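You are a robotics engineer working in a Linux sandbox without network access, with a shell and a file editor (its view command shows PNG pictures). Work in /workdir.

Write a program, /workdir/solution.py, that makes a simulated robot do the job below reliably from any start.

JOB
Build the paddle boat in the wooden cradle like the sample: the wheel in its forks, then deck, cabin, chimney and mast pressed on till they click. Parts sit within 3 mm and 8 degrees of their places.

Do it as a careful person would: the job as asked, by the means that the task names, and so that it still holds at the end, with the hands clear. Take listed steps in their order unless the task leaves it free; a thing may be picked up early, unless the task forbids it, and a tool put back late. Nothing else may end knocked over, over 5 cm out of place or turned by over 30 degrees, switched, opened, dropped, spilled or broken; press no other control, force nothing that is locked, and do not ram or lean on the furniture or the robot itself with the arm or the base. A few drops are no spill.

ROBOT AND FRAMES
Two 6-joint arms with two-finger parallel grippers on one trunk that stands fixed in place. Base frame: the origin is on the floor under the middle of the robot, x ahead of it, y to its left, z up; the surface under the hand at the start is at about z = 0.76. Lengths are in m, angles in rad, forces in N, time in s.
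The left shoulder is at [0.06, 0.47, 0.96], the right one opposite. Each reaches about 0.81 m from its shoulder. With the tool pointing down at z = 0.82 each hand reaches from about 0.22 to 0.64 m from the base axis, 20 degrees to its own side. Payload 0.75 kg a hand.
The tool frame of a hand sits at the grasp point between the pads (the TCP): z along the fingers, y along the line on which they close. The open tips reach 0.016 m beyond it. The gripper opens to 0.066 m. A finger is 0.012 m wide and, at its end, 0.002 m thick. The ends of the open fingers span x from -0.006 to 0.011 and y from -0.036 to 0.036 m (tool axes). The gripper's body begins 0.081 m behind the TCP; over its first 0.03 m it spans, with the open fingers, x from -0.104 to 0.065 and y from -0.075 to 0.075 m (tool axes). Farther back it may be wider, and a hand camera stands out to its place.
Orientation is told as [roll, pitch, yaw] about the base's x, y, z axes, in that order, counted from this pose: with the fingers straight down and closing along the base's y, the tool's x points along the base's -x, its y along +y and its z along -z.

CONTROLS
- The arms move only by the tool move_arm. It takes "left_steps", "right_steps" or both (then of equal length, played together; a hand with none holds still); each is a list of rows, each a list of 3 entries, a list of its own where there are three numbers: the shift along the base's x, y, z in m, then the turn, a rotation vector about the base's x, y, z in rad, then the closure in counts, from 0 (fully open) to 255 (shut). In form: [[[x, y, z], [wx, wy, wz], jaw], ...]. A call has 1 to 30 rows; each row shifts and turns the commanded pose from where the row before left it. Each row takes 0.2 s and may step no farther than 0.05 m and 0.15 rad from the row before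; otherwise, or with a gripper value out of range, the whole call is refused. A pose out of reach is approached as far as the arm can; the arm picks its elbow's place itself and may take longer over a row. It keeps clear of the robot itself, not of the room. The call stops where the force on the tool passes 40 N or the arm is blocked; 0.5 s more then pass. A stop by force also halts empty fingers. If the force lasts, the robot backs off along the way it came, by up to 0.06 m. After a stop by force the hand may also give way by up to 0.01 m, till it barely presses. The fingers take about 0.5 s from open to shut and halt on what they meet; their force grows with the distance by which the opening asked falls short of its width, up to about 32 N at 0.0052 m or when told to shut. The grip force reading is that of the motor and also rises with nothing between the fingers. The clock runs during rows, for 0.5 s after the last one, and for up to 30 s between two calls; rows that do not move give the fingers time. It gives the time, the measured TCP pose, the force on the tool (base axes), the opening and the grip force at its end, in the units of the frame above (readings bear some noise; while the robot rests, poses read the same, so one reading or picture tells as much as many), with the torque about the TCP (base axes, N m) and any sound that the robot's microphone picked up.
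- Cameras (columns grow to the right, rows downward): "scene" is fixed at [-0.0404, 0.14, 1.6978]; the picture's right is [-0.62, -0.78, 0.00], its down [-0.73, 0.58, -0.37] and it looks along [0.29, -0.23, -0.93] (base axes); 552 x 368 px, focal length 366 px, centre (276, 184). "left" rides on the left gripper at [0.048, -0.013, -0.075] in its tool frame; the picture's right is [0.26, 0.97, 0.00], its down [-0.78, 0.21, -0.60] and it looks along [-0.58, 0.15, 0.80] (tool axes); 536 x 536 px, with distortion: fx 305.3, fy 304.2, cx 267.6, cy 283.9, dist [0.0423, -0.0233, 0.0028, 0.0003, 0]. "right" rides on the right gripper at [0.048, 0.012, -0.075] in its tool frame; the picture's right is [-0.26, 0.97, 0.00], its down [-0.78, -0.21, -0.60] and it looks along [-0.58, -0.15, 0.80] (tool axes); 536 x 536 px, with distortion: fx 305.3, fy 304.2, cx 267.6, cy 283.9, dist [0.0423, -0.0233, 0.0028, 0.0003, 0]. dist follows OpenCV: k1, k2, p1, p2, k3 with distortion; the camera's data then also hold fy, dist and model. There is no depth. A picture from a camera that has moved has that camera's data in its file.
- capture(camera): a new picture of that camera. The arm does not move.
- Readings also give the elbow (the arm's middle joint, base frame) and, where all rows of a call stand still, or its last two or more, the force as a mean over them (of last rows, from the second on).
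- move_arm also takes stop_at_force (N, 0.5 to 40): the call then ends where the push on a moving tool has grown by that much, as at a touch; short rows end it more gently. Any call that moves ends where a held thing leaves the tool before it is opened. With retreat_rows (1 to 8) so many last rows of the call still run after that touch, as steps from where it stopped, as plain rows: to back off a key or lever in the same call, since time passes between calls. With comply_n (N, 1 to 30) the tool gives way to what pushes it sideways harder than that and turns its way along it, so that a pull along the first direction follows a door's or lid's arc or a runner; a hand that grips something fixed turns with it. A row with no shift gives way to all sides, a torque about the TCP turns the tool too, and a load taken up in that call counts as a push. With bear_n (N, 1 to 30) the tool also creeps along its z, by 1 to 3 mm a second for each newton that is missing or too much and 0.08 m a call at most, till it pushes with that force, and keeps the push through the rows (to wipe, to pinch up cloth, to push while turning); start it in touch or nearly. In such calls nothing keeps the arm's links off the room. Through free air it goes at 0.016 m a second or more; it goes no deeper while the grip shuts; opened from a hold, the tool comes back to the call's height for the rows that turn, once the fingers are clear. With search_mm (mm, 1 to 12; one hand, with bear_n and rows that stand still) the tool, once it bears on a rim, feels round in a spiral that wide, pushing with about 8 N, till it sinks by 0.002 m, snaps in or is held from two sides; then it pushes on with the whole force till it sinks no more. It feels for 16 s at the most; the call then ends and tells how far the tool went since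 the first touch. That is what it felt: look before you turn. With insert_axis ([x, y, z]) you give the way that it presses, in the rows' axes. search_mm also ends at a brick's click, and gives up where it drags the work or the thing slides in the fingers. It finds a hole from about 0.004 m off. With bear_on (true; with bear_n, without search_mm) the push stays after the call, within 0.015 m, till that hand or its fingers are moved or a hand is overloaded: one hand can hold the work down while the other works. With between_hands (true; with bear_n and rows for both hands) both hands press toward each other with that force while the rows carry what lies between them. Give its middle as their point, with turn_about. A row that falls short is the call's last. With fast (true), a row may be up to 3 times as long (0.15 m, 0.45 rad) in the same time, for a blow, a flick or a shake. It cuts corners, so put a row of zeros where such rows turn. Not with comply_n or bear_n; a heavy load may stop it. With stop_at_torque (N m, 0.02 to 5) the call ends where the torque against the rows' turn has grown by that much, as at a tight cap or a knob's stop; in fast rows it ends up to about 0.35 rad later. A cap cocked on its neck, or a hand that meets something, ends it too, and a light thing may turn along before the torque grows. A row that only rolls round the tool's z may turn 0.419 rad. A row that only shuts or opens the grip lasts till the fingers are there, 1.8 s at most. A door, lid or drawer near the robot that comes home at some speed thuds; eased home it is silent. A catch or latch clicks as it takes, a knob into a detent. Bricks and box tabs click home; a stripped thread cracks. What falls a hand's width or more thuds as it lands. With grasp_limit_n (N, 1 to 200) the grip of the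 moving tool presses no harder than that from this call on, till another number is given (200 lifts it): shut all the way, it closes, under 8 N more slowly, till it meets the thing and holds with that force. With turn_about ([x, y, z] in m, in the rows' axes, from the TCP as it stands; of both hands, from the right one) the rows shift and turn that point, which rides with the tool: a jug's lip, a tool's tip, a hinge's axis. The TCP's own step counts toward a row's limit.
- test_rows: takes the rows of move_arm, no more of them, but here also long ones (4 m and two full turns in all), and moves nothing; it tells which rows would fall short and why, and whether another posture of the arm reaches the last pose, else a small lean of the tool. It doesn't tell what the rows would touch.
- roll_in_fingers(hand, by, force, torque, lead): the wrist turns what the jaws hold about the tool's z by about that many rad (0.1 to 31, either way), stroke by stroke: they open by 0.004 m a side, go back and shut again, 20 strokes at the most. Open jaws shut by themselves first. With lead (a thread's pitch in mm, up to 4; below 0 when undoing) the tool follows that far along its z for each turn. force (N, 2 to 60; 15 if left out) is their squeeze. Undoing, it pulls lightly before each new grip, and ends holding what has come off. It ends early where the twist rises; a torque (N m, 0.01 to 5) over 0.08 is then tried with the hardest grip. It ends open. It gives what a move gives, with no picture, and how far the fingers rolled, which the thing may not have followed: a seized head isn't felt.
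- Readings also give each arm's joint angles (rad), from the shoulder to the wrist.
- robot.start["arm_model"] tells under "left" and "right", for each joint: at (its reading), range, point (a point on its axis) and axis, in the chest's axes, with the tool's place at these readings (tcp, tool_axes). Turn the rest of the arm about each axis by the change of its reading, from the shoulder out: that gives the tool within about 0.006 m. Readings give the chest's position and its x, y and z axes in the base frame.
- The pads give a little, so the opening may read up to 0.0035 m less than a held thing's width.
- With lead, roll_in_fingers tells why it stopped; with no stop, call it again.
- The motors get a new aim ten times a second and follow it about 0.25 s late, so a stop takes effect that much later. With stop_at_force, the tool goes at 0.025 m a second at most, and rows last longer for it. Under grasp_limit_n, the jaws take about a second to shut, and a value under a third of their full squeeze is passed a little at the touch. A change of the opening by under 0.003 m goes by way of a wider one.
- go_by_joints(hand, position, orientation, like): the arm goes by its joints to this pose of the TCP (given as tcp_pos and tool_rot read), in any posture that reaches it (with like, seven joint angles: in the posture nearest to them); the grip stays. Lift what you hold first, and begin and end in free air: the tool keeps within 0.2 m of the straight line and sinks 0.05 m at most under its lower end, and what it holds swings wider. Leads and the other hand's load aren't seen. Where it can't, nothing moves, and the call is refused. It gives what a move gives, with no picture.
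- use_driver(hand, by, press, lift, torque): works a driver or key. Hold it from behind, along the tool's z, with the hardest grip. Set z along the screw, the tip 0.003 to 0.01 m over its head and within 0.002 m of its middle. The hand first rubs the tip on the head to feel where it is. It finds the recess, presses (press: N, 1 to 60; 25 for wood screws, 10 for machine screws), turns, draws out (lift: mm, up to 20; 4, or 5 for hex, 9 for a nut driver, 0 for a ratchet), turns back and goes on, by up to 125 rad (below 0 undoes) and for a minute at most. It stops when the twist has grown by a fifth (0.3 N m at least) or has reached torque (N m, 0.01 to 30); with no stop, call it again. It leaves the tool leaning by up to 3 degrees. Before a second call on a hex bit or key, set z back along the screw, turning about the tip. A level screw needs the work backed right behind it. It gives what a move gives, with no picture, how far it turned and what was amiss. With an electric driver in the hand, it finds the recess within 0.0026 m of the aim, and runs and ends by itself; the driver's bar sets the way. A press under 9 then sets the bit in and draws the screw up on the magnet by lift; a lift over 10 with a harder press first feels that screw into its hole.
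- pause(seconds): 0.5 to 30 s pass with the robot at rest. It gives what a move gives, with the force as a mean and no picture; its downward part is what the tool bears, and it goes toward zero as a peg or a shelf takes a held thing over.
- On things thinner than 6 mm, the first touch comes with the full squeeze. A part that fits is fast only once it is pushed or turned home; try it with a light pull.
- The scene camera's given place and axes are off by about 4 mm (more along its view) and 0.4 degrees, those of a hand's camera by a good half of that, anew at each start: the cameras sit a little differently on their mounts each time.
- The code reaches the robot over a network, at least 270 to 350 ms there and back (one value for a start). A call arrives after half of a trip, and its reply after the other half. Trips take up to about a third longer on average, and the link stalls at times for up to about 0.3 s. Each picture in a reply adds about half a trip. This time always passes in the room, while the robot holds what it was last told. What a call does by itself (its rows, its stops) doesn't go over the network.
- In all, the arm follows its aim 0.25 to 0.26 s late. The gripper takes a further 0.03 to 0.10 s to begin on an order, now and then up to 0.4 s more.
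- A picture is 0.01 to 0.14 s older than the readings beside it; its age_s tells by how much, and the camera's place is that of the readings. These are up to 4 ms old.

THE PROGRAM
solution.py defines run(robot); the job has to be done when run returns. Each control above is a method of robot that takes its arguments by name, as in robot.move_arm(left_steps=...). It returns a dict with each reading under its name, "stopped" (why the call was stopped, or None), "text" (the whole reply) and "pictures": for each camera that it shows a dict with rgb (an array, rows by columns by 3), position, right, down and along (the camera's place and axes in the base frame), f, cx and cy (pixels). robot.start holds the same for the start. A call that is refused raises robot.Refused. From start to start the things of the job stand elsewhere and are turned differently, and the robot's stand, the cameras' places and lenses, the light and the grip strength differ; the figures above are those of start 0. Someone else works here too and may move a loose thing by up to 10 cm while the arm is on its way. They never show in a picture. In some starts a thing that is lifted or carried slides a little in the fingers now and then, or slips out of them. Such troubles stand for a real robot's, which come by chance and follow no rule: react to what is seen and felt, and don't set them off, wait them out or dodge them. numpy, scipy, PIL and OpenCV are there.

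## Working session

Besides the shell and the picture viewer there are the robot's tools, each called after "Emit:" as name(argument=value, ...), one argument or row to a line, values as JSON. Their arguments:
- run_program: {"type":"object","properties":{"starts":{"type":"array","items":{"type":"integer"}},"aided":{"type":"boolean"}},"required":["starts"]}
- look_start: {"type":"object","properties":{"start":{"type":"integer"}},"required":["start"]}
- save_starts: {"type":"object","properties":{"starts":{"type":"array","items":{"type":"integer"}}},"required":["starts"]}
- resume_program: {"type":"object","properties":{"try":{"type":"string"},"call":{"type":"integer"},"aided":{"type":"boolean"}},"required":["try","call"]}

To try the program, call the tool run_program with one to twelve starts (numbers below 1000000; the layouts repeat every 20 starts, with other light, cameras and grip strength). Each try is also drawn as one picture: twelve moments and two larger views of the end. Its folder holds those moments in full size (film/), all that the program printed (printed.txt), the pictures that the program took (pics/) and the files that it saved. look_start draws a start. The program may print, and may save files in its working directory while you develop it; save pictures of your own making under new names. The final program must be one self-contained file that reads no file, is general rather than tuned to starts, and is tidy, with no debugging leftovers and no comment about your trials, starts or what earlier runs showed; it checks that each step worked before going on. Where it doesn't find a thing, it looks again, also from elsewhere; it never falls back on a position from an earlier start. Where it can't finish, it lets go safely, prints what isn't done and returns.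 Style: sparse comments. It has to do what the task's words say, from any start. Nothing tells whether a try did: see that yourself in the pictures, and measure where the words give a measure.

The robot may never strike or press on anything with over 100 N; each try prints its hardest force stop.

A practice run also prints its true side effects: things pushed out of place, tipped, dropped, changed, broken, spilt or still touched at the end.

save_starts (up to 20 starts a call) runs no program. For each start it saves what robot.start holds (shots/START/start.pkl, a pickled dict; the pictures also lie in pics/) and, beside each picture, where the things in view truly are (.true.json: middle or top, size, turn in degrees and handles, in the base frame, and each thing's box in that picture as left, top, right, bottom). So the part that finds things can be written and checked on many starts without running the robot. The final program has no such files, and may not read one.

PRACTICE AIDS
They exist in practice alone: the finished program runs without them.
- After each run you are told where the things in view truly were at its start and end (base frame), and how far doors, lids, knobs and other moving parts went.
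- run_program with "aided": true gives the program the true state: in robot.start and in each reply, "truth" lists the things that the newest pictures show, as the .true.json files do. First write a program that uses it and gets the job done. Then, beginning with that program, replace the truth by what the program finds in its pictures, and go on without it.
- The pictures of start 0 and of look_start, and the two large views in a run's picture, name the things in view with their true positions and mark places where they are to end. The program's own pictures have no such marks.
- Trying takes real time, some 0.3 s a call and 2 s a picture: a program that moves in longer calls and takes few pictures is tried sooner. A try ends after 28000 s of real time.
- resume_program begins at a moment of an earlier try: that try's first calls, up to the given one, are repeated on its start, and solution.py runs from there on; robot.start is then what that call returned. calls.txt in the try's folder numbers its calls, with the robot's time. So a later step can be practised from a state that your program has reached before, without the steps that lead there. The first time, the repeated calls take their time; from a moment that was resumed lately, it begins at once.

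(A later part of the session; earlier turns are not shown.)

Emit:
run_program(
  starts=[123,131,133,129,127,122,124,137,126,130],
)

```text
start 123: the program ran to its end; ended at 1320 s after 601 calls; force stops 0; side effects: none; picture: runs/038_start123/film.png
truly, at the start (base frame, m): red hull middle [0.369, 0.31, 0.774], turned 168.0 degrees; green paddle wheel middle [0.32, 0.146, 0.779], turned -71.0 degrees; yellow deck middle [0.285, -0.199, 0.766], turned -90.0 degrees; blue cabin middle [0.399, -0.274, 0.778], turned 35.0 degrees; orange chimney middle [0.369, 0.055, 0.792], turned -83.0 degrees; purple mast middle [0.428, -0.016, 0.77], turned 0.0 degrees; glued sample boat middle [0.502, 0.076, 0.817], turned -90.0 degrees; kitchen scale tare button middle [0.519, -0.255, 0.779], slid to -0.0 (shut 0.0, open 0.002); kitchen scale middle [0.605, -0.2, 0.769], turned -90.0 degrees; marker pen middle [0.555, 0.1, 0.769], turned -78.0 degrees; sealer timer middle [0.727, -0.117, 0.79], turned to -51.4 degrees (shut -120.0, open 120.0)
truly, at the end (base frame, m): red hull middle [0.376, 0.015, 0.784], turned -90.0 degrees; green paddle wheel middle [0.376, 0.078, 0.791], turned -90.0 degrees; yellow deck middle [0.376, 0.016, 0.799], turned -90.0 degrees; blue cabin middle [0.376, 0.005, 0.818], turned 90.0 degrees; orange chimney middle [0.376, 0.041, 0.822], turned 171.0 degrees; purple mast middle [0.376, -0.023, 0.833], turned 90.0 degrees; kitchen scale tare button middle [0.519, -0.255, 0.779], slid to -0.0 (shut 0.0, open 0.002); kitchen scale middle [0.605, -0.2, 0.769], turned -90.0 degrees; glued sample boat middle [0.502, 0.076, 0.817], turned -90.0 degrees
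truly, parts that move: kitchen scale tare button slides from 0 (shut) to 2 (open) mm: -0 at the start, -0 to -0 on the way, -0 at the end; sealer timer turns from -120 (shut) to 120 (open) degrees: -51.4 at the start, -51.4 to -51.4 on the way, -51.4 at the end; tool cupboard door turns from 0 (shut) to 108 (open) degrees: 0 at the start, 0 to 0 on the way, 0 at the end; top stock drawer slides from 0 (shut) to 475 (open) mm: 0 at the start, 0 to 0 on the way, 0 at the end; second stock drawer slides from 0 (shut) to 475 (open) mm: 0 at the start, 0 to 0 on the way, 0 at the end; sealer arm turns from -20 (shut) to 0 (open) degrees: -20 at the start, -20 to -20 on the way, -20 at the end
the arm was stopped: stopped in row 8 (left hand): the held thing left the tool; the commanded pose is now the measured one
the boat is not where it was
the arm was stopped: stopped in row 4 (left hand): the held thing left the tool; the commanded pose is now the measured one
the boat does not sit in the cradle
the mast is nowhere to be seen
the mast is nowhere to be seen
the mast is not where it was
the mast is nowhere to be seen
Not fitted: mast
calls 601 pictures 211 real 1094 cpu 178

start 131: the program ran to its end; ended at 1053 s after 454 calls; force stops 0; side effects: none; picture: runs/038_start131/film.png
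truly, at the start (base frame, m): red hull middle [0.497, 0.341, 0.774], turned -173.0 degrees; green paddle wheel middle [0.407, 0.257, 0.779], turned -95.0 degrees; yellow deck middle [0.302, -0.107, 0.766], turned -92.0 degrees; blue cabin middle [0.535, 0.039, 0.778], turned -61.0 degrees; orange chimney middle [0.306, 0.057, 0.782], turned -28.0 degrees; purple mast middle [0.316, 0.142, 0.768], turned -69.0 degrees; kitchen scale tare button middle [0.519, -0.155, 0.779], slid to -0.0 (shut 0.0, open 0.002); kitchen scale middle [0.605, -0.1, 0.769], turned -90.0 degrees; glued sample boat middle [0.502, 0.176, 0.817], turned -90.0 degrees; marker pen middle [0.555, 0.2, 0.769], turned -78.0 degrees; olive towel middle [0.695, 0.3, 0.781]; sealer timer middle [0.727, -0.016, 0.79], turned to -51.4 degrees (shut -120.0, open 120.0)
truly, at the end (base frame, m): red hull middle [0.375, 0.115, 0.784], turned -90.0 degrees; green paddle wheel middle [0.375, 0.178, 0.791], turned -90.0 degrees; yellow deck middle [0.375, 0.115, 0.798], turned -90.0 degrees; blue cabin middle [0.375, 0.104, 0.816], turned -91.0 degrees; orange chimney middle [0.375, 0.14, 0.82], turned -90.0 degrees; purple mast middle [0.375, 0.076, 0.831], turned 90.0 degrees; glued sample boat middle [0.502, 0.176, 0.817], turned -90.0 degrees; marker pen middle [0.555, 0.2, 0.769], turned -78.0 degrees; kitchen scale tare button middle [0.519, -0.155, 0.779], slid to -0.0 (shut 0.0, open 0.002)
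truly, parts that move: kitchen scale tare button slides from 0 (shut) to 2 (open) mm: -0 at the start, -0 to -0 on the way, -0 at the end; sealer timer turns from -120 (shut) to 120 (open) degrees: -51.4 at the start, -51.4 to -51.4 on the way, -51.4 at the end; sealer arm turns from -20 (shut) to 0 (open) degrees: -20 at the start, -20 to -20 on the way, -20 at the end
the deck cannot be fitted as it sits in the fingers
the deck cannot be fitted as it sits in the fingers
the deck cannot be fitted as it sits in the fingers
The boat is built; 4 of 4 clicks were heard to hold.
calls 454 pictures 144 real 805 cpu 119

start 133: the program ran to its end; ended at 664 s after 303 calls; force stops 0; side effects: none; picture: runs/038_start133/film.png
truly, at the start (base frame, m): red hull middle [0.338, 0.244, 0.774], turned -85.0 degrees; green paddle wheel middle [0.43, 0.16, 0.779], turned -90.0 degrees; yellow deck middle [0.305, -0.195, 0.766], turned -83.0 degrees; blue cabin middle [0.475, -0.062, 0.778], turned 124.0 degrees; orange chimney middle [0.287, -0.022, 0.782], turned -126.0 degrees; purple mast middle [0.413, -0.182, 0.764], turned -33.0 degrees; glued sample boat middle [0.502, 0.076, 0.817], turned -90.0 degrees; marker pen middle [0.555, 0.1, 0.769], turned -78.0 degrees; kitchen scale tare button middle [0.519, -0.255, 0.779], slid to -0.0 (shut 0.0, open 0.002)
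truly, at the end (base frame, m): red hull middle [0.374, 0.015, 0.784], turned -90.0 degrees; green paddle wheel middle [0.374, 0.078, 0.791], turned -90.0 degrees; yellow deck middle [0.374, 0.015, 0.798], turned -90.0 degrees; blue cabin middle [0.374, 0.005, 0.816], turned 89.0 degrees; orange chimney middle [0.374, 0.041, 0.82], turned -164.0 degrees; purple mast middle [0.374, -0.023, 0.831], turned 90.0 degrees; kitchen scale tare button middle [0.519, -0.255, 0.779], slid to -0.0 (shut 0.0, open 0.002); glued sample boat middle [0.502, 0.076, 0.817], turned -90.0 degrees; kitchen scale middle [0.605, -0.2, 0.769], turned -90.0 degrees
truly, parts that move: kitchen scale tare button slides from 0 (shut) to 2 (open) mm: -0 at the start, -0 to -0 on the way, -0 at the end; sealer timer turns from -120 (shut) to 120 (open) degrees: -51.4 at the start, -51.4 to -51.4 on the way, -51.4 at the end; sealer arm turns from -20 (shut) to 0 (open) degrees: -20 at the start, -20 to -20 on the way, -20 at the end; tool cupboard door turns from 0 (shut) to 108 (open) degrees: 0 at the start, 0 to 0 on the way, 0 at the end
The boat is built; 4 of 4 clicks were heard to hold.
calls 303 pictures 102 real 569 cpu 69

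start 129: the program ran to its end; ended at 717 s after 316 calls; force stops 0; side effects: none; picture: runs/038_start129/film.png
truly, at the start (base frame, m): red hull middle [0.374, 0.258, 0.774], turned 154.0 degrees; green paddle wheel middle [0.353, 0.109, 0.779], turned -86.0 degrees; yellow deck middle [0.265, -0.251, 0.766], turned -90.0 degrees; blue cabin middle [0.391, -0.205, 0.778], turned 46.0 degrees; orange chimney middle [0.342, -0.154, 0.769], turned -140.0 degrees; purple mast middle [0.322, -0.081, 0.774], turned 162.0 degrees; glued sample boat middle [0.452, 0.026, 0.817], turned -90.0 degrees; marker pen middle [0.505, 0.05, 0.769], turned -78.0 degrees; kitchen scale tare button middle [0.469, -0.305, 0.779], slid to -0.0 (shut 0.0, open 0.002); olive towel middle [0.645, 0.149, 0.781]; kitchen scale middle [0.555, -0.25, 0.769], turned -90.0 degrees
truly, at the end (base frame, m): red hull middle [0.326, -0.036, 0.784], turned -90.0 degrees; green paddle wheel middle [0.326, 0.028, 0.791], turned -90.0 degrees; yellow deck middle [0.326, -0.036, 0.798], turned -90.0 degrees; blue cabin middle [0.326, -0.046, 0.816], turned 90.0 degrees; orange chimney middle [0.326, -0.01, 0.82], turned 24.0 degrees; purple mast middle [0.326, -0.074, 0.831], turned 90.0 degrees; kitchen scale tare button middle [0.469, -0.305, 0.779], slid to -0.0 (shut 0.0, open 0.002); kitchen scale middle [0.555, -0.25, 0.769], turned -90.0 degrees
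truly, parts that move: kitchen scale tare button slides from 0 (shut) to 2 (open) mm: -0 at the start, -0 to -0 on the way, -0 at the end; sealer timer turns from -120 (shut) to 120 (open) degrees: -51.4 at the start, -51.4 to -51.4 on the way, -51.4 at the end; sealer arm turns from -20 (shut) to 0 (open) degrees: -20 at the start, -20 to -20 on the way, -20 at the end
The boat is built; 4 of 4 clicks were heard to hold.
calls 316 pictures 103 real 661 cpu 96

start 127: the program ran to its end; ended at 720 s after 314 calls; force stops 0; side effects: none; picture: runs/038_start127/film.png
truly, at the start (base frame, m): red hull middle [0.475, 0.382, 0.774], turned 8.0 degrees; green paddle wheel middle [0.342, 0.257, 0.779], turned -90.0 degrees; yellow deck middle [0.327, -0.102, 0.766], turned -95.0 degrees; blue cabin middle [0.441, 0.058, 0.778], turned 80.0 degrees; orange chimney middle [0.43, -0.008, 0.782], turned -51.0 degrees; purple mast middle [0.432, -0.181, 0.764], turned -58.0 degrees; glued sample boat middle [0.502, 0.176, 0.817], turned -90.0 degrees; marker pen middle [0.555, 0.2, 0.769], turned -78.0 degrees; kitchen scale tare button middle [0.519, -0.155, 0.779], slid to -0.0 (shut 0.0, open 0.002); kitchen scale middle [0.605, -0.1, 0.769], turned -90.0 degrees; olive towel middle [0.695, 0.299, 0.781]
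truly, at the end (base frame, m): red hull middle [0.375, 0.113, 0.784], turned -90.0 degrees; green paddle wheel middle [0.376, 0.176, 0.791], turned -90.0 degrees; yellow deck middle [0.375, 0.113, 0.798], turned -90.0 degrees; blue cabin middle [0.375, 0.103, 0.816], turned 90.0 degrees; orange chimney middle [0.376, 0.139, 0.82], turned -100.0 degrees; purple mast middle [0.375, 0.075, 0.831], turned 90.0 degrees; glued sample boat middle [0.502, 0.176, 0.817], turned -90.0 degrees; kitchen scale tare button middle [0.519, -0.155, 0.779], slid to -0.0 (shut 0.0, open 0.002); marker pen middle [0.555, 0.2, 0.769], turned -78.0 degrees
truly, parts that move: kitchen scale tare button slides from 0 (shut) to 2 (open) mm: -0 at the start, -0 to -0 on the way, -0 at the end; sealer timer turns from -120 (shut) to 120 (open) degrees: -51.4 at the start, -51.4 to -51.4 on the way, -51.4 at the end; sealer arm turns from -20 (shut) to 0 (open) degrees: -20 at the start, -20 to -20 on the way, -20 at the end
the deck cannot be fitted as it sits in the fingers
The boat is built; 4 of 4 clicks were heard to hold.
calls 314 pictures 96 real 597 cpu 71

start 122: the program ran to its end; ended at 679 s after 306 calls; force stops 0; side effects: none; picture: runs/038_start122/film.png
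truly, at the start (base frame, m): red hull middle [0.36, 0.297, 0.774], turned -84.0 degrees; green paddle wheel middle [0.457, 0.207, 0.779], turned -70.0 degrees; yellow deck middle [0.341, -0.164, 0.766], turned -93.0 degrees; blue cabin middle [0.435, -0.24, 0.778], turned 68.0 degrees; orange chimney middle [0.424, -0.074, 0.782], turned -146.0 degrees; purple mast middle [0.436, -0.153, 0.764], turned -70.0 degrees; kitchen scale tare button middle [0.569, -0.205, 0.779], slid to -0.0 (shut 0.0, open 0.002); glued sample boat middle [0.552, 0.126, 0.817], turned -90.0 degrees; kitchen scale middle [0.655, -0.15, 0.769], turned -90.0 degrees; marker pen middle [0.605, 0.15, 0.769], turned -78.0 degrees
truly, at the end (base frame, m): red hull middle [0.424, 0.065, 0.784], turned -90.0 degrees; green paddle wheel middle [0.426, 0.128, 0.791], turned -91.0 degrees; yellow deck middle [0.424, 0.065, 0.798], turned -90.0 degrees; blue cabin middle [0.424, 0.055, 0.816], turned -91.0 degrees; orange chimney middle [0.425, 0.091, 0.82], turned 177.0 degrees; purple mast middle [0.424, 0.027, 0.831], turned 89.0 degrees; kitchen scale tare button middle [0.569, -0.205, 0.779], slid to -0.0 (shut 0.0, open 0.002); glued sample boat middle [0.552, 0.126, 0.817], turned -90.0 degrees
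truly, parts that move: kitchen scale tare button slides from 0 (shut) to 2 (open) mm: -0 at the start, -0 to -0 on the way, -0 at the end; sealer timer turns from -120 (shut) to 120 (open) degrees: -51.4 at the start, -51.4 to -51.4 on the way, -51.4 at the end
the deck cannot be fitted as it sits in the fingers
The boat is built; 4 of 4 clicks were heard to hold.
calls 306 pictures 97 real 557 cpu 62

start 124: the program ran to its end; ended at 926 s after 415 calls; force stops 0; side effects: none; picture: runs/038_start124/film.png
truly, at the start (base frame, m): red hull middle [0.337, 0.387, 0.774], turned -60.0 degrees; green paddle wheel middle [0.423, 0.248, 0.779], turned -90.0 degrees; yellow deck middle [0.372, -0.047, 0.766], turned 23.0 degrees; blue cabin middle [0.478, 0.054, 0.778], turned 74.0 degrees; orange chimney middle [0.309, -0.148, 0.782], turned -84.0 degrees; purple mast middle [0.376, 0.074, 0.774], turned -41.0 degrees; kitchen scale tare button middle [0.519, -0.155, 0.779], slid to -0.0 (shut 0.0, open 0.002); glued sample boat middle [0.502, 0.176, 0.817], turned -90.0 degrees; kitchen scale middle [0.605, -0.1, 0.769], turned -90.0 degrees; marker pen middle [0.555, 0.2, 0.769], turned -78.0 degrees; sealer timer middle [0.727, -0.017, 0.79], turned to -51.4 degrees (shut -120.0, open 120.0); olive towel middle [0.695, 0.299, 0.781]
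truly, at the end (base frame, m): red hull middle [0.374, 0.114, 0.784], turned -90.0 degrees; green paddle wheel middle [0.376, 0.177, 0.791], turned -90.0 degrees; yellow deck middle [0.374, 0.114, 0.798], turned -90.0 degrees; blue cabin middle [0.374, 0.103, 0.816], turned 90.0 degrees; orange chimney middle [0.374, 0.139, 0.82], turned -116.0 degrees; purple mast middle [0.374, 0.075, 0.831], turned 91.0 degrees; glued sample boat middle [0.502, 0.176, 0.817], turned -90.0 degrees; kitchen scale tare button middle [0.519, -0.155, 0.779], slid to -0.0 (shut 0.0, open 0.002); marker pen middle [0.555, 0.2, 0.769], turned -78.0 degrees
truly, parts that move: kitchen scale tare button slides from 0 (shut) to 2 (open) mm: -0 at the start, -0 to -0 on the way, -0 at the end; sealer timer turns from -120 (shut) to 120 (open) degrees: -51.4 at the start, -51.4 to -51.4 on the way, -51.4 at the end; tool cupboard door turns from 0 (shut) to 108 (open) degrees: 0 at the start, 0 to 0 on the way, 0 at the end; top stock drawer slides from 0 (shut) to 475 (open) mm: 0 at the start, 0 to 0 on the way, 0 at the end; second stock drawer slides from 0 (shut) to 475 (open) mm: 0 at the start, 0 to 0 on the way, 0 at the end; sealer arm turns from -20 (shut) to 0 (open) degrees: -20 at the start, -20 to -20 on the way, -20 at the end
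the deck cannot be fitted as it sits in the fingers
the deck cannot be fitted as it sits in the fingers
The boat is built; 4 of 4 clicks were heard to hold.
calls 415 pictures 124 real 759 cpu 98

start 137: the program ran to its end; ended at 658 s after 292 calls; force stops 0; side effects: none; picture: runs/038_start137/film.png
truly, at the start (base frame, m): red hull middle [0.445, 0.337, 0.774], turned -69.0 degrees; green paddle wheel middle [0.454, 0.194, 0.779], turned -92.0 degrees; yellow deck middle [0.375, -0.151, 0.766], turned 97.0 degrees; blue cabin middle [0.498, -0.127, 0.778], turned -54.0 degrees; orange chimney middle [0.431, 0.107, 0.792], turned 50.0 degrees; purple mast middle [0.381, -0.034, 0.772], turned 80.0 degrees; glued sample boat middle [0.552, 0.126, 0.817], turned -90.0 degrees; kitchen scale tare button middle [0.569, -0.205, 0.779], slid to -0.0 (shut 0.0, open 0.002); marker pen middle [0.605, 0.15, 0.769], turned -78.0 degrees; kitchen scale middle [0.655, -0.15, 0.769], turned -90.0 degrees
truly, at the end (base frame, m): red hull middle [0.424, 0.065, 0.784], turned -90.0 degrees; green paddle wheel middle [0.425, 0.128, 0.791], turned -90.0 degrees; yellow deck middle [0.424, 0.065, 0.798], turned -90.0 degrees; blue cabin middle [0.424, 0.055, 0.816], turned -89.0 degrees; orange chimney middle [0.424, 0.091, 0.82], turned 127.0 degrees; purple mast middle [0.424, 0.027, 0.831], turned 91.0 degrees; kitchen scale tare button middle [0.569, -0.205, 0.779], slid to -0.0 (shut 0.0, open 0.002); glued sample boat middle [0.552, 0.126, 0.817], turned -90.0 degrees
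truly, parts that move: kitchen scale tare button slides from 0 (shut) to 2 (open) mm: -0 at the start, -0 to -0 on the way, -0 at the end; sealer timer turns from -120 (shut) to 120 (open) degrees: -51.4 at the start, -51.4 to -51.4 on the way, -51.4 at the end; sealer arm turns from -20 (shut) to 0 (open) degrees: -20 at the start, -20 to -20 on the way, -20 at the end
The boat is built; 4 of 4 clicks were heard to hold.
calls 292 pictures 99 real 571 cpu 85

start 126: the program ran to its end; ended at 719 s after 329 calls; force stops 0; side effects: none; picture: runs/038_start126/film.png
truly, at the start (base frame, m): red hull middle [0.355, 0.258, 0.774], turned 20.0 degrees; green paddle wheel middle [0.409, 0.104, 0.779], turned -128.0 degrees; yellow deck middle [0.307, -0.251, 0.766], turned -101.0 degrees; blue cabin middle [0.526, -0.115, 0.778], turned -55.0 degrees; orange chimney middle [0.462, -0.193, 0.782], turned 91.0 degrees; purple mast middle [0.405, -0.159, 0.768], turned -19.0 degrees; glued sample boat middle [0.502, 0.026, 0.817], turned -90.0 degrees; kitchen scale tare button middle [0.519, -0.305, 0.779], slid to -0.0 (shut 0.0, open 0.002); marker pen middle [0.555, 0.05, 0.769], turned -78.0 degrees; kitchen scale middle [0.605, -0.25, 0.769], turned -90.0 degrees; olive towel middle [0.695, 0.149, 0.781]; sealer timer middle [0.727, -0.167, 0.79], turned to -51.4 degrees (shut -120.0, open 120.0)
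truly, at the end (base frame, m): red hull middle [0.374, -0.036, 0.784], turned -90.0 degrees; green paddle wheel middle [0.374, 0.027, 0.791], turned -90.0 degrees; yellow deck middle [0.374, -0.036, 0.798], turned -90.0 degrees; blue cabin middle [0.374, -0.046, 0.816], turned -90.0 degrees; orange chimney middle [0.374, -0.01, 0.82], turned 130.0 degrees; purple mast middle [0.374, -0.074, 0.831], turned 90.0 degrees; kitchen scale tare button middle [0.519, -0.305, 0.779], slid to -0.0 (shut 0.0, open 0.002); kitchen scale middle [0.605, -0.25, 0.769], turned -90.0 degrees
truly, parts that move: kitchen scale tare button slides from 0 (shut) to 2 (open) mm: -0 at the start, -0 to -0 on the way, -0 at the end; sealer timer turns from -120 (shut) to 120 (open) degrees: -51.4 at the start, -51.4 to -51.4 on the way, -51.4 at the end; sealer arm turns from -20 (shut) to 0 (open) degrees: -20 at the start, -20 to -20 on the way, -20 at the end
the hull is not where it was
the deck does not sit in its place
The boat is built; 4 of 4 clicks were heard to hold.
calls 329 pictures 112 real 632 cpu 85

start 130: the program ran to its end; ended at 749 s after 322 calls; force stops 0; side effects: none; picture: runs/038_start130/film.png
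truly, at the start (base frame, m): red hull middle [0.347, 0.352, 0.774], turned -133.0 degrees; green paddle wheel middle [0.375, 0.205, 0.779], turned -100.0 degrees; yellow deck middle [0.355, -0.089, 0.766], turned 0.0 degrees; blue cabin middle [0.277, -0.023, 0.778], turned 84.0 degrees; orange chimney middle [0.312, 0.053, 0.782], turned 77.0 degrees; purple mast middle [0.44, 0.128, 0.765], turned -45.0 degrees; kitchen scale tare button middle [0.519, -0.205, 0.779], slid to -0.0 (shut 0.0, open 0.002); glued sample boat middle [0.502, 0.126, 0.817], turned -90.0 degrees; kitchen scale middle [0.605, -0.15, 0.769], turned -90.0 degrees; marker pen middle [0.555, 0.15, 0.769], turned -78.0 degrees; sealer timer middle [0.727, -0.066, 0.79], turned to -51.4 degrees (shut -120.0, open 120.0)
truly, at the end (base frame, m): red hull middle [0.375, 0.065, 0.784], turned -90.0 degrees; green paddle wheel middle [0.376, 0.129, 0.791], turned -91.0 degrees; yellow deck middle [0.375, 0.065, 0.798], turned -90.0 degrees; blue cabin middle [0.375, 0.055, 0.816], turned 90.0 degrees; orange chimney middle [0.375, 0.091, 0.82], turned 6.0 degrees; purple mast middle [0.375, 0.027, 0.831], turned 90.0 degrees; kitchen scale tare button middle [0.519, -0.205, 0.779], slid to -0.0 (shut 0.0, open 0.002); glued sample boat middle [0.502, 0.126, 0.817], turned -90.0 degrees; marker pen middle [0.555, 0.15, 0.769], turned -78.0 degrees
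truly, parts that move: kitchen scale tare button slides from 0 (shut) to 2 (open) mm: -0 at the start, -0 to -0 on the way, -0 at the end; sealer timer turns from -120 (shut) to 120 (open) degrees: -51.4 at the start, -51.4 to -51.4 on the way, -51.4 at the end; tool cupboard door turns from 0 (shut) to 108 (open) degrees: 0 at the start, 0 to 0 on the way, 0 at the end; second stock drawer slides from 0 (shut) to 475 (open) mm: 0 at the start, 0 to 0 on the way, 0 at the end; sealer arm turns from -20 (shut) to 0 (open) degrees: -20 at the start, -20 to -20 on the way, -20 at the end
The boat is built; 4 of 4 clicks were heard to hold.
calls 322 pictures 99 real 639 cpu 91
```

```bash
cd /workdir && cut -c1-170 runs/038_start123/dbg.txt | tail -n 150
```

```text
[37/17] chimney left left False 0.2
[45/19]   at grip 1 [ 0.5 -0.4  1.2  0.2  0.1 -0. ]
[60/23] mast right 3.4
[68/25]   at grip 1 [-0.1  1.2  0.8  0.  -0.4  0.5]
[71/26]   slid [-3.8 -6.1 -5.3 -4.2 -5.2  9.4] 0.95
[87/31] hull left left True 1.0
[94/33]   at grip 0 [ 0.6 -0.7 -0.1 -0.2  0.3  0.1]
[98/34] stopped in row 8 (left hand): the held thing left the tool; the commanded pose is now the measured one
[98/34] !! the arm was stopped: stopped in row 8 (left hand): the held thing left the tool; the commanded pose is now the measured one
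[103/36] hull left left True 1.0
[110/38]   at grip 0 [-0.5  0.3  0.1  0.2  0.6 -0.1]
[115/40]   slid [-2.  -0.   6.4  0.1 -1.5  0.1] 0.95
[117/41]   look 6.15
[119/42]   look 0.65
[120/42]   down [ 0.  -0.2  0.2] [-3.5, 6.3, 6.4] 4
[125/44]   hull sits [ 1.   0.2  0.2 -0.4  0.1 -0.4] 0.95 snaps 0 pops 0
[129/46] wheel left left True 0.1
[137/48]   at grip 0 [ 1.1 -1.8 -0.1 -0.2 -0.1  0. ]
[142/50]   look 11.23
[152/51]   look 3.93
[155/52]   look 0.99
[156/52]   down [-0.9  0.   0.7] [-7.6, 10.2, 2.8] 4
[161/54]   wheel sits [  -1.5    0.5    0.5  126.3 -127.2    0.5] 0.82 snaps 0 pops 0
[166/56] deck right right True 1.5
[173/58]   at grip 0 [ 0.1 -0.3  0.  -0.4  0.2 -0.1]
[180/61]   look 6.91
[188/62]   look 2.31
[194/63]   look 1.04
[195/63]   down [0.6 1.5 1.7] [-4.5, -5.5, 3.4] 4
[196/63]   down [0.9 1.  2.2] [-11.5, -15.7, 0.5] 8
[197/63]   heard snap
[197/63]   down [1.1 1.5 1.1] [4.9, 6.4, 4.8] 12
[198/63]   heard pop
[202/65]   seat [-0.3 -0.2  0.  -0.8  0.1 -0.1] 0.85 628
[202/65]   deck sits [-0.  -0.   0.1  0.   0.   0. ] 0.92 snaps 1 pops 1
[208/66]   heard snap
[208/66]   fingertips on deck [ 0.5 -1.8  2.3] 5.3
[214/68] cabin right right True 1.0
[221/70]   at grip 0 [ 1.2  0.7  0.3  0.3 -0.  -0. ]
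[226/72]   look 5.26
[230/73]   look 0.95
[231/73]   down [-0.6 -0.7  4.8] [-7.6, -10.3, 8.3] 4
[232/73]   down [-0.2 -0.2  4.8] [9.5, 12.7, 6.9] 8
[233/73]   down [-0.1 -0.1  4.6] [11.0, 13.9, 9.9] 12
[234/74]   seen [   0.1   -0.3    4.5   -2.2   -0.8 -179.8]
[240/76]   watched [-0.3  0.   0.2 -0.3  0.2 -0. ] 0.72
[240/76]   look 6.47
[243/78]   watched [ 0.6  0.1 -0.7 -0.1  1.5  0.3] 0.83
[243/78]   look 2.71
[250/80]   watched [ 0.3  0.  -0.4 -0.1  0.6 -0.2] 0.84
[250/80]   look 1.28
[251/80]   down [1.1 1.2 1.9] [-3.1, -4.0, 2.9] 4
[252/80]   down [1.  1.1 1.9] [-3.9, -4.4, -0.6] 8
[253/80]   down [1.1 0.8 1.7] [2.1, 2.5, 3.2] 12
[254/80]   heard snap
[254/80]   down [ 1.3 -0.1  0.9] [5.5, 8.5, 6.4] 17
[261/82]   seat [ 0.8 -0.5  0.3 -0.4  0.1  0.1] 0.86 747
[261/82]   cabin sits [  -0.1    0.2    0.1   -0.4    0.8 -179.7] 0.91 snaps 3 pops 1
[266/84] chimney left left True 0.4
[274/86]   at grip 0 [ 0.6 -0.4 -0.3  0.2  0.3 -0.3]
[282/89]   watched [-0.9 -0.3 -1.6  0.4 -2.1 -0.1] 0.81
[282/89]   look 7.98
[291/91]   watched [ 0.1  0.2  0.1 -0.3  0.6  0.1] 0.9
[291/91]   look 1.69
[297/93]   watched [-0.   0.6  0.4 -1.   0.4  0.1] 0.84
[297/93]   look 3.09
[308/95]   watched [ 0.2 -0.7 -0.2  1.   0.1 -0.3] 0.87
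[308/95]   look 6.27
[312/97]   watched [-0.3  0.8  0.1 -1.3 -0.3  0.2] 0.81
[312/97]   look 3.26
[320/97]   heard snap
[320/97]   down [-0.6  0.6  0.6] [-4.9, 6.1, 2.9] 4
[327/99]   seat [-0.3 -0.6  0.3 -0.3  0.1  0.1] 0.86 823
[327/99]   chimney sits [  0.    0.    0.3   0.3   0.2 -15.3] 0.91 snaps 4 pops 1
[332/101] mast right left True 8.6
[341/103]   at grip 1 [-1.1 -0.1  0.7  0.3  0.3  0.3]
[349/106]   other hand sees [ 1.2 -4.2  0.7 -0.6  0.5 -0.8] 0.94 116
[349/106]   depth 0.88 [-0.3  1.1  1.2]
[351/107]   other hand sees [ 0.1 -0.3  0.4 -0.1 -0.   0.1] 0.96 114
[351/107]   depth 0.89 [ 0.  -0.1 -0.1]
[352/107]   taker at [-0.5 -0.6  0.6  0.2 -0.  -0.1]
[362/110]   watched [-0.9 -0.2 -1.3  0.9 -0.4  0.6] 0.91
[362/110]   look 15.39
[366/112]   watched [ 0.   0.1 -0.2 -0.2 -0.3 -0. ] 0.96
[366/112]   look 0.49
[367/112]   down [ 2.2 -2.7  5.6] [-2.1, 2.2, 6.7] 4
[368/112]   down [ 1.6 -0.4  5. ] [-2.1, 2.7, 3.3] 8
[369/112]   down [1.  1.6 5.1] [1.8, -2.4, 6.5] 12
[371/114]   watched [-2.7 -0.   0.7 -0.  -2.7 -0.6] 0.94
[371/114]   seen [ 0.8 -1.   5.5 -3.   1.3  0.2]
[372/114]   heard snap
[378/116] !! the boat is not where it was
[382/116]   heard pop
[385/116] stopped in row 4 (left hand): the held thing left the tool; the commanded pose is now the measured one
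[385/116] !! the arm was stopped: stopped in row 4 (left hand): the held thing left the tool; the commanded pose is now the measured one
[392/118]   seat [0. 0. 0. 0. 0. 0.] 0.05 50
[398/121]   seat [0. 0. 0. 0. 0. 0.] 0.04 62
[398/121] !! the boat does not sit in the cradle
[413/128]   seeking hull
[419/131] hull right right True 3.3
[427/133]   at grip 1 [ 0.  -0.6 -0.4 -0.2  0.2  0.4]
[434/136]   look 7.28
[436/137]   look 0.72
[437/137]   down [-0.5  2.2  2. ] [-2.1, -3.4, 3.6] 4
[438/137]   down [-0.5  2.2  1.9] [0.8, 1.3, 1.2] 8
[443/139]   hull sits [-1.2  0.4  1.1 -0.9  0.1 -0. ] 0.86 snaps 5 pops 2
[448/141]   seat [-1.   0.4  1.  -0.2  0.   0.3] 0.67 708
[448/141]   review deck 0.66 327
[448/141]   review cabin 0.81 267
[448/141]   review chimney 0.88 269
[453/143]   seeking mast
[455/144]   seeking mast
[489/160] !! the mast is nowhere to be seen
[494/162]   seat [-1.3  0.5  1.3 -0.1  0.2  0.1] 0.85 903
[494/162]   review deck 0.83 320
[494/162]   review cabin 0.91 264
[494/162]   review chimney 0.92 271
[494/162]   seeking mast
[496/163]   seeking mast
[530/179] !! the mast is nowhere to be seen
[535/181]   seat [-1.2  0.5  1.3  0.   0.2  0.1] 0.85 902
[535/181]   review deck 0.82 326
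[535/181]   review cabin 0.9 265
[535/181]   review chimney 0.9 273
[535/181]   seeking mast
[541/184] mast right left True 11.7
[544/185] !! the mast is not where it was
[549/187]   seat [-1.2  0.6  1.2 -0.1  0.2  0.1] 0.86 908
[549/187]   review deck 0.85 326
[549/187]   review cabin 0.9 266
[549/187]   review chimney 0.89 270
[564/194]   seeking mast
[566/195]   seeking mast
[600/211] !! the mast is nowhere to be seen
```

View /workdir/runs/038_start123/film.png

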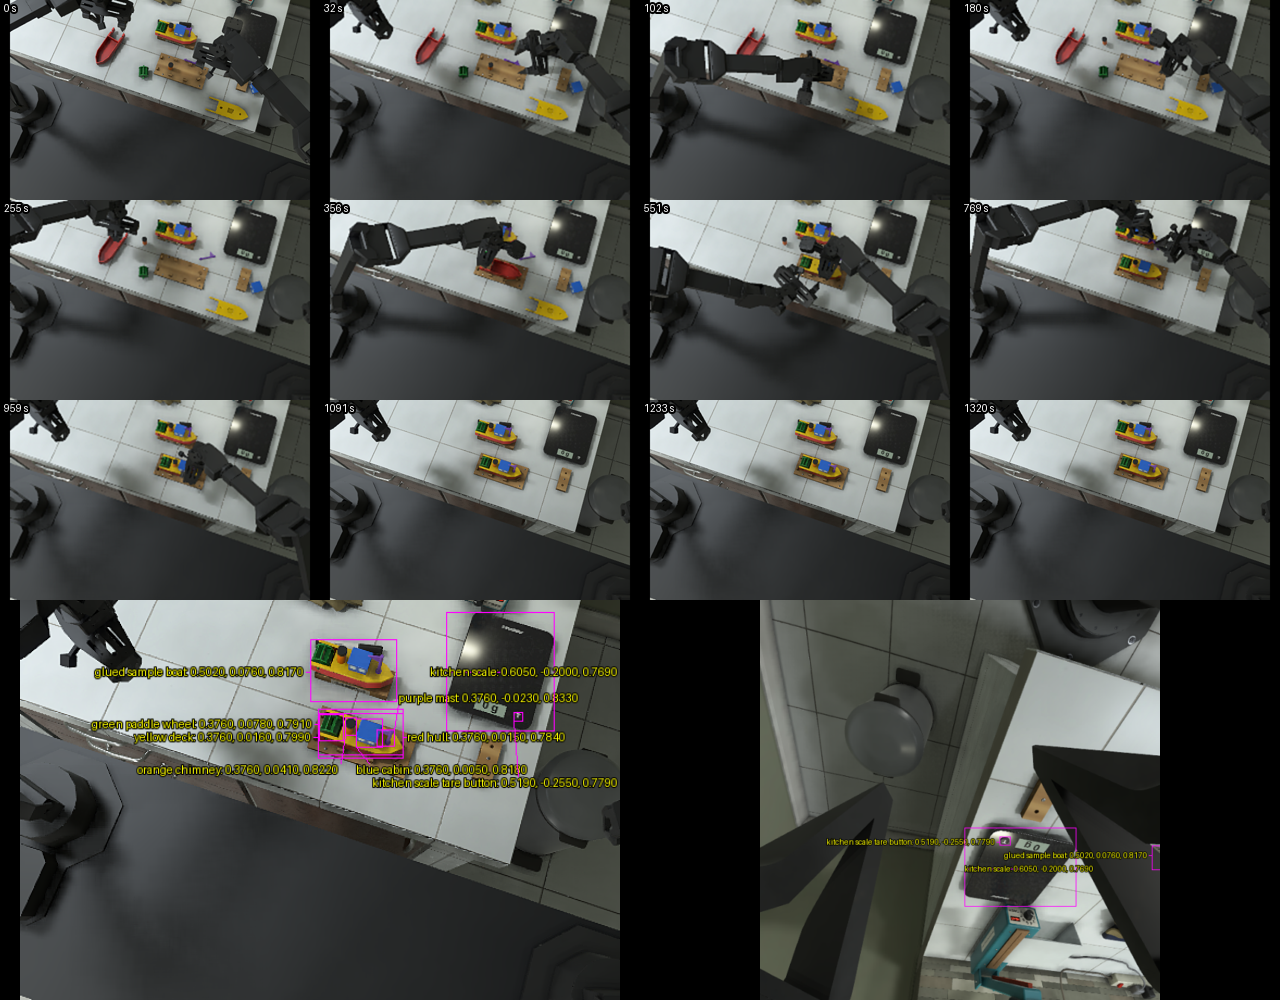

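```bash
cd /workdir/dev && cat t9.py | head -20; python t9.py 038_start123 366 390; cat ../src/d_arm.py
```

```text
"""python t9.py RUN a b: hand pose in the boat's/cradle's frame for calls a..b"""
from st import *
L=load(sys.argv[1]); a,b=int(sys.argv[2]),int(sys.argv[3])
s=[x for x in L['notes'] if x['kind']=='state' and x['at']<=a][-1]
job=restore(L,state=s); W=job.world; B=(W.boat or W.cradle).pose
for i in range(a,b+1):
    n,k,r=L['log'][i-1]
    if n!='move_arm': continue
    side='left' if 'left_steps' in k else 'right'; arm=job.arms[side=='right']; job.link.reading=r
    H=inv(B)@arm.hand()
    print(i,side[0],len(k[side+'_steps']),'tips',np.round(H[:3,3],1),'z',np.round(H[:3,2],2),'y',np.round(H[:3,1],2),'w',round(arm.width,1),'jaw',k[side+'_steps'][-1][2],r[side+'_gripper_force'],r[side+'_force'], np.round(apply(H,arm.grip[:3,3]),1) if arm.held else '')
367 l 7 tips [52.9  1.9 85.4] z [ 0.35  0.   -0.94] y [-0.01  1.    0.  ] w 5.3 jaw 255 23.0 [-2.1, 2.2, 6.7] [51.7  1.8 39.1]
368 l 3 tips [50.9  1.5 84.8] z [ 0.34 -0.   -0.94] y [-0.01  1.   -0.  ] w 5.3 jaw 255 22.5 [-2.1, 2.7, 3.3] [49.4  1.2 38.5]
369 l 3 tips [49.1  1.3 84.8] z [ 0.34 -0.01 -0.94] y [-0.01  1.   -0.01] w 5.3 jaw 255 22.9 [1.8, -2.4, 6.5] [47.5  0.6 38.6]
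372 r 30 tips [402.2 -71.  214.4] z [ 0.07  0.08 -0.99] y [-0.73 -0.67 -0.11] w 65.9 jaw 0 0.0 [-0.2, 0.9, -7.7] 
373 r 5 tips [410.  -79.4 222. ] z [ 0.01  0.02 -1.  ] y [-0.88 -0.48 -0.01] w 65.9 jaw 0 0.1 [-0.2, 1.7, -6.7] 
374 l 5 tips [46.1 -1.  92.2] z [ 0.32 -0.02 -0.95] y [-0.01  1.   -0.03] w 5.3 jaw 255 23.1 [-0.9, -0.2, -7.7] [43.7 -2.4 46. ]
375 l 2 tips [ 50.3   1.7 106.4] z [ 0.3   0.02 -0.95] y [-0.    1.    0.02] w 5.3 jaw 255 23.3 [-11.3, 17.0, -3.3] [46.7  2.3 60.3]
376 r 21 tips [138.8  36.7  96.5] z [-0.8  -0.34 -0.49] y [-0.4   0.92  0.01] w 65.9 jaw 0 0.0 [-11.5, -3.6, 2.4] 
379 l 5 tips [ 38.5   0.7 139.6] z [ 0.29  0.01 -0.96] y [-0.01  1.    0.01] w 5.3 jaw 255 23.2 [2.2, -3.3, -5.3] [34.3  1.1 93.5]
380 r 21 tips [412.  -78.3 220.3] z [-0.01  0.02 -1.  ] y [-0.87 -0.49 -0.  ] w 65.9 jaw 0 0.1 [6.6, 2.1, 1.3] 
381 l 28 tips [ 40.7 -75.8  71.6] z [-0.01  0.01 -1.  ] y [-0.49 -0.87 -0.  ] w 5.5 jaw 255 22.8 [-1.0, 2.1, 5.9] [ 55.4 -83.8  28.4]
382 l 3 tips [ 52.1 -80.7  63.8] z [ 0.04  0.01 -1.  ] y [-0.5  -0.86 -0.03] w 5.5 jaw 255 23.1 [1.4, -5.8, 17.3] [ 68.5 -88.7  21.3]
383 l 3 tips [ 39.2 -74.5  62.1] z [-0.    0.01 -1.  ] y [-0.49 -0.87 -0.01] w 5.0 jaw 255 23.4 [3.6, -8.6, 4.1] [ 54.2 -82.2  19. ]
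384 l 4 tips [ 45.1 -73.4  61.7] z [ 0.03  0.01 -1.  ] y [-0.5  -0.86 -0.03] w 5.0 jaw 255 22.7 [0.5, -1.7, 9.9] [ 61.3 -81.3  19. ]
385 l 5 tips [ 33.3 -77.6  20.1] z [-0.05 -0.02 -1.  ] y [-0.5  -0.86  0.04] w 0.0 jaw 255 18.0 [-5.5, 9.5, -1.5] [ 46.3 -86.9 -23.4]
386 l 2 tips [ 34.6 -77.1  21.7] z [-0.04 -0.01 -1.  ] y [-0.5  -0.86  0.03] w 0.0 jaw 255 18.1 [-0.3, -0.2, -5.6] [ 47.8 -86.2 -21.7]
387 l 5 tips [ 36.8 -75.9  26.6] z [-0.03 -0.01 -1.  ] y [-0.51 -0.86  0.02] w 12.2 jaw 209 0.1 [3.1, -6.0, -5.1] [ 50.4 -84.8 -16.8]
388 l 7 tips [ 45.1 -72.6  97.5] z [ 0.    0.01 -1.  ] y [-0.51 -0.86 -0.01] w 12.2 jaw 209 0.1 [0.5, -2.3, -5.4] [ 60.2 -80.8  54.4]
389 l 7 tips [-50.   18.9 113.5] z [ 0.45 -0.2  -0.87] y [-0.42 -0.91 -0.  ] w 66.0 jaw 0 0.0 [12.5, -10.2, -1.7] [-16.9   4.1  84.7]


# ---------------------------------------------------------------- the arms

JOINTS = [0, 1, 3, 4, 5, 6]
DOWNWARD = np.diag([-1.0, 1.0, -1.0])
TIPS = shift(3.2, 0, 16.3)
# A joint comes to rest short of its command by its play, and gives way to the arm's weight.
PLAY = np.array([0.0027, 0.0185, 0.0075, 0.0023, 0.0032, 0.003])
SAG = np.array([0.0, 0.0225, 0.009, 0.14, 0.035, 0.0])
STIFFNESS = np.array([500.0, 500, 500, 100, 100, 100])
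RUN_UP = np.array([0.008, 0.025, 0.015, 0.01, 0.01, 0.012])
DRIFT = np.array([0.0, 0.0, 0.0, 0.0, -0.0027, 0.0])
LIFT = np.array([0.0, -1.0, 0.0, 0.0, 1.0, 0.0])


class Trouble(Exception):
    """A step did not work; the job goes on from what is then seen."""


class Link:
    """The robot, with its latest readings."""

    def __init__(self, robot):
        self.robot, self.reading = robot, robot.start
        self.snaps = self.pops = 0

    def call(self, control, **arguments):
        try:
            self.reading = getattr(self.robot, control)(**arguments)
        except self.robot.Refused as why:
            raise Trouble(f"the robot refused a move: {why}")
        heard = str(self.reading.get("heard"))
        self.snaps += heard.count("snap") + heard.count("click")
        self.pops += heard.count("pop")
        dbg(self.reading.get("heard") and "  heard " + heard, self.reading["stopped"])
        return self.reading

    def picture(self, camera):
        return self.robot.capture(camera=camera)["pictures"][camera]


def jaw_counts(width):
    return int(np.clip(round(255 * (1 - width / 66)), 0, 255))


def attitude(yaw, lean=0.0):
    """The hand's turn: pointing down, leant away from its camera, then turned about the vertical."""
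    return rot_z(yaw) @ rot_y(-lean) @ DOWNWARD


class Arm:
    def __init__(self, link, side):
        self.link, self.side = link, side
        start = link.robot.start
        model = start["arm_model"][side]
        chest = pose(np.array(start["chest axes"]).T, 1000 * np.array(start["chest position"]))
        self.at = np.array(model["at"])[JOINTS]
        self.limits = np.array(model["range"])[JOINTS] + [0.12, -0.12]
        self.limits[2, 0], self.limits[4, 0] = 0.3, 0.3
        self.points = apply(chest, 1000 * np.array(model["point"])[JOINTS])
        self.axes = unit(np.array(model["axis"])[JOINTS] @ chest[:3, :3].T)
        u, _, vt = np.linalg.svd(np.array(model["tool_axes"]).T)
        self.tcp = chest @ pose(u @ vt, 1000 * np.array(model["tcp"]))
        self.shoulder = self.points[1]
        self.wrist = apply(inv(self.tcp), self.points[4])
        self.offsets, self.tool = np.zeros(6), TIPS
        self.sign = np.sign(self.shoulder[1])
        self.camera = inv(self.tcp_read()) @ View(start["pictures"][side]).pose
        self.mount, self.known = inv(TIPS) @ self.camera, None
        self.aim, self.jaw = self.q, 0
        self.held = self.grip = self.taken = None

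    def tcp_read(self):
        turn, place = (self.link.reading[self.side + key] for key in ("_tool_rot", "_tcp_pos"))
        return pose(Rotation.from_euler("xyz", turn).as_matrix() @ DOWNWARD, 1000 * np.array(place))

    def angles_at(self, T):
        """The joint angles as a reading of the TCP tells them, which is finer than their own reading."""
        q = np.array(self.link.reading[self.side + "_joint angles"])[JOINTS]
        for _ in range(2):
            here, axes, points = self.chain(q)
            q = q + np.linalg.solve(np.c_[np.cross(axes, here[:3, 3] - points), axes].T, gap(T, here))
        return q

    @property
    def q(self):
        if self.known is None or self.known[0] is not self.link.reading:
            self.known = self.link.reading, self.angles_at(self.tcp_read())
        return self.known[1].copy()

    @property
    def width(self):
        return 1000 * self.link.reading[self.side + "_gripper_width"]

    @property
    def borne(self):
        """The upward push on the hand."""
        return self.link.reading[self.side + "_force"][2]

    def chain(self, q):
        """The TCP's pose and the joints' axes and places at these angles."""
        R, p = np.eye(3), np.zeros(3)
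        axes, points = np.zeros((6, 3)), np.zeros((6, 3))
        for k in range(6):
            axes[k], points[k] = R @ self.axes[k], R @ self.points[k] + p
            R = R @ rot(self.axes[k] * (q[k] - self.at[k]))
            p = points[k] - R @ self.points[k]
        return pose(R, p) @ self.tcp, axes, points

    def hand(self, q=None):
        """Where the fingertips truly are at these readings."""
        return self.chain((self.q if q is None else q) + self.offsets)[0] @ self.tool

    def jacobian(self, q, point):
        _, axes, points = self.chain(q + self.offsets)
        return np.c_[np.cross(axes, point - points), axes].T

    def solve(self, H):
        """The readings at which the hand is at H, with the elbow up, or None."""
        T = H @ inv(self.tool)
        a, d = self.axes, np.zeros(6)
        upper, fore = self.points[2] - self.shoulder, self.points[4] - self.points[2]
        goal = apply(T, self.wrist) - self.shoulder
        bend = (goal @ goal - upper @ upper - fore @ fore) / (2 * norm(upper) * norm(fore))
        if abs(bend) > 1:
            return None
        d[0] = turn_about(a[0], upper + fore, goal)
        d[2] = np.arccos(bend) - turn_about(a[2], upper, fore)
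        R1, R3 = rot(a[0] * d[0]), rot(a[2] * d[2])
        d[1] = turn_about(a[1], upper + R3 @ fore, R1.T @ goal)
        M = (R1 @ rot(a[1] * d[1]) @ R3).T @ T[:3, :3] @ self.tcp[:3, :3].T
        d[4] = np.arccos(np.clip(a[3] @ M @ a[5], -1, 1)) - turn_about(a[4], a[3], a[5])
        R5 = rot(a[4] * d[4])
        d[3] = turn_about(a[3], R5 @ a[5], M @ a[5])
        d[5] = turn_about(a[5], a[4], (rot(a[3] * d[3]) @ R5).T @ M @ a[4])
        q = wrap(self.at + d - self.offsets)
        return q if self.allows(q) else None

    def allows(self, q, margin=0.0):
        return bool(((q > self.limits[:, 0] + margin) & (q < self.limits[:, 1] - margin)).all())

    def strain(self, q):
        """How awkward a posture is."""
        return float((max(0, 1.35 - q[2]) / 0.35) ** 2 + (max(0, 0.7 - q[4]) / 0.35) ** 2
                     + (max(0, q[4] - 1.9) / 0.2) ** 2 + (q[3] / 2.2) ** 2 + (q[5] / 2.7) ** 6)

    def sag(self, q):
        T, axes, points = self.chain(q)
        masses = ((points[2], 2, 0.9), (points[4], 4, 0.9), (apply(T, (0, 0, -110)), 6, 1.0))
        return SAG * [sum(m * cross(p - points[k], UP) @ axes[k] for p, last, m in masses if k < last) / 1000
                      for k in range(6)]

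    def send(self, aims, **options):
        """Plays commanded joint angles, a row or more for each."""
        rows, last = [], self.chain(self.aim)[0]
        for a, b in zip([self.aim] + aims, aims):
            step = gap(self.chain(b)[0], last)
            n = int(max(norm(step[:3]) / 46, norm(step[3:]) / 0.138)) + 1
            for k in range(1, n + 1):
                T = self.chain(a + (b - a) * k / n)[0]
                step, last = gap(T, last), T
                rows.append([(step[:3] / 1000).tolist(), step[3:].tolist(), self.jaw])
        for k in range(0, len(rows), 30):
            reply = self.link.call("move_arm", **{self.side + "_steps": rows[k:k + 30]}, **options)
            if reply["stopped"]:
                self.aim = self.q
                raise Trouble("the arm was stopped: " + reply["stopped"])
        self.aim = aims[-1]

    def follow(self, path, trust=1.0, drift=0.0):
        """Moves through these readings, leading each joint by its play. Learns from where the joints end."""
        last, aims, way = self.q, [], np.zeros(6)
        for q in path:
            way = np.clip(way + (q - last) / 0.0006, -1, 1)
            aims.append(q + self.sag(q) + PLAY * way - drift)
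            last = q
        self.send(aims + aims[-1:])
        lead = self.aim - self.q - self.sag(self.q)
        likely = np.where(np.abs(way) == 1, PLAY * way, np.clip(lead, -PLAY, PLAY))
        self.aim = self.aim + trust * (likely - lead)

    def lower(self, path):
        """Goes down through these readings, to end in touch."""
        self.follow(path, 0, DRIFT)

    def eased(self, a, b, speed):
        """Readings from a to b along which the hand starts and ends gently; speed in mm a row."""
        steps = [gap(self.hand(a + (b - a) * (k + 1) / 4), self.hand(a + (b - a) * k / 4)) for k in range(4)]
        n = int(1.25 * 4 * max(max(norm(s[:3]) / speed, norm(s[3:]) / 0.135) for s in steps)) + 1
        t = np.arange(1, n + 1) / n
        return [a + (b - a) * s for s in 0.5 * t + 0.5 * (3 * t * t - 2 * t ** 3)]

    def line(self, H, speed=12.0, trust=1.0):
        """Moves the hand straight to H."""
        here = self.hand()
        step = gap(H, here)
        n = int(max(norm(step[:3]) / speed, norm(step[3:]) / 0.1)) + 1
        self.follow([self.reach(nudged(here, step * k / n)) for k in range(1, n + 1)], trust)

    def back_off(self, by, speed=10.0):
        """Draws the hand back along its fingers, or as nearly so as the arm can."""
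        here = self.hand()
        inward = unit(self.shoulder - here[:3, 3]) * (1, 1, 0)
        ways = [unit(way + k * inward) for k in (0, 0.3, 1) for way in (-here[:3, 2], UP)]
        ends = [shift(*(by * way)) @ here for way in ways]
        self.line(next((H for H in ends if self.solve(H) is not None), ends[0]), speed)

    def creep(self, goal, joints, rest=None):
        """Brings some joints to the goal with a run-up, since they stick over short steps; the others keep to rest."""
        q = self.q
        moving = np.isin(np.arange(6), joints)
        goal = np.where(moving, goal, q)
        way = np.where((goal >= q) | np.isin(np.arange(6), (1, 2)), 1, -1)
        start = goal - way * np.maximum(RUN_UP, way * (goal - q)) * moving
        path = [start] * 2 * bool(norm(start - q) > 1e-9) + [start + (goal - start) * s for s in (0.4, 0.75, 1)]
        self.follow(path, 0.6, 0.0 if rest is None else (q - rest) * ~moving)

    def trim(self, H, point, firm, joints):
        """The readings that bring the hand nearest to H by these joints alone, and the miss that is left."""
        q, P = self.q, shift(*point)
        for _ in range(2):
            here = self.hand(q) @ P
            J, r = self.jacobian(q, here[:3, 3])[:, joints], gap(H @ P, here)
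            d = np.linalg.solve(J.T @ firm @ J, J.T @ firm @ r)
            q[joints] += d
        r = r - J @ d
        return q, float(np.sqrt(r @ firm @ r))

    def poise(self, H, point, firm, above):
        """Brings the hand to rest above H, so that the shoulder alone lowers it to there, as finely as firm says."""
        P = shift(*point)
        off = gap(H @ P, self.hand() @ P)
        if norm(off[:2]) > 7 or norm(off[3:]) > 4 * DEG:
            self.line(shift(z=max(-off[2], above + 5)) @ H, 6)
        for attempt in range(9):
            if self.trim(H, point, firm, [1])[1] < 1 + 0.1 * attempt:
                return
            q, left = self.trim(H, point, firm, [1, 3, 4, 5])
            high = gap(self.hand(np.where(np.arange(6) == 1, self.q, q)) @ P, H @ P)[2]
            if left < 0.75 + 0.05 * attempt and high > 0.6 * above:
                self.creep(q, [k for k in (3, 4, 5) if abs(q[k] - self.q[k]) > 0.0008])
            else:
                q = self.reach(H)
                q[1] += above / self.jacobian(q, H[:3, 3])[2, 1]
                self.creep(q, range(6))

    def reach(self, H):
        q = self.solve(H)
        if q is None:
            raise Trouble("the place is out of reach")
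        return q

    def push(self, q, point, force):
        """Makes a point of the hand, which was in touch at the readings q, bear down with about this force."""
        torque = -force * self.jacobian(q, apply(self.hand(q), point))[2] / 1000
        self.send([q + self.sag(q) + torque / STIFFNESS + PLAY * np.clip(torque / STIFFNESS / PLAY, -1, 1)] * 3)

    def steered(self, H, point):
        """The readings to aim at so that the wrist slides a point, which is in touch, to its place at H."""
        q = self.trim(H, point, firmness((0.3, 0.3, 2), 2), [3, 4, 5])[0]
        return q + PLAY * np.clip((q - self.q) / 0.002, -1, 1)

    def wipe(self, step, force):
        """Moves by the step while bearing down."""
        rows = [[(s * step / 1000).tolist(), [0, 0, 0], self.jaw] for s in [0] * 3 + [1 / 8] * 8]
        self.link.call("move_arm", **{self.side + "_steps": rows}, bear_n=force)
        self.aim = self.q + self.sag(self.q)

    def set_jaw(self, width, relax=False):
        self.jaw, q = jaw_counts(width), self.q
        self.send([q + self.sag(q) if relax else self.aim] * 5)

    def view(self, picture=None):
        view = View(picture or self.link.picture(self.side))
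        view.arm, view.q, view.opening = self, self.angles_at(view.pose @ inv(self.camera)), self.width
        return self.place_view(view)

    def place_view(self, view):
        view.pose = self.hand(view.q) @ self.mount
        view.blind = grown(view.paint(finger_solids(view.opening), self.hand(view.q)), 2)
        return view

    def fit_mount(self, views):
        """Finds the camera's place on the hand from the outline of the fingers."""
        mount, firm = self.mount, firmness(2.5, 0.15)
        for reaches in ((25, 18, 12), (8, 5, 3, 2)):
            info, pull = np.zeros((6, 6)), np.zeros(6)
            for view in views:
                bare = copy.copy(view)
                bare.pose, bare.blind = mount, np.zeros_like(view.blind)
                camera = pose(None, mount[:3, 3])
                fingers = joined([(Shape(finger_solids(view.opening)), inv(camera))], 1.5)
                fit = Fit([bare], fingers, camera, firm, reaches)
                if fit.share > 0.4:
                    info += fit.info
                    pull += fit.info @ gap(fit.pose, camera)
            d = np.linalg.solve(info + firm, pull)
            mount = nudged(mount, -d)
        self.mount = mount
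```

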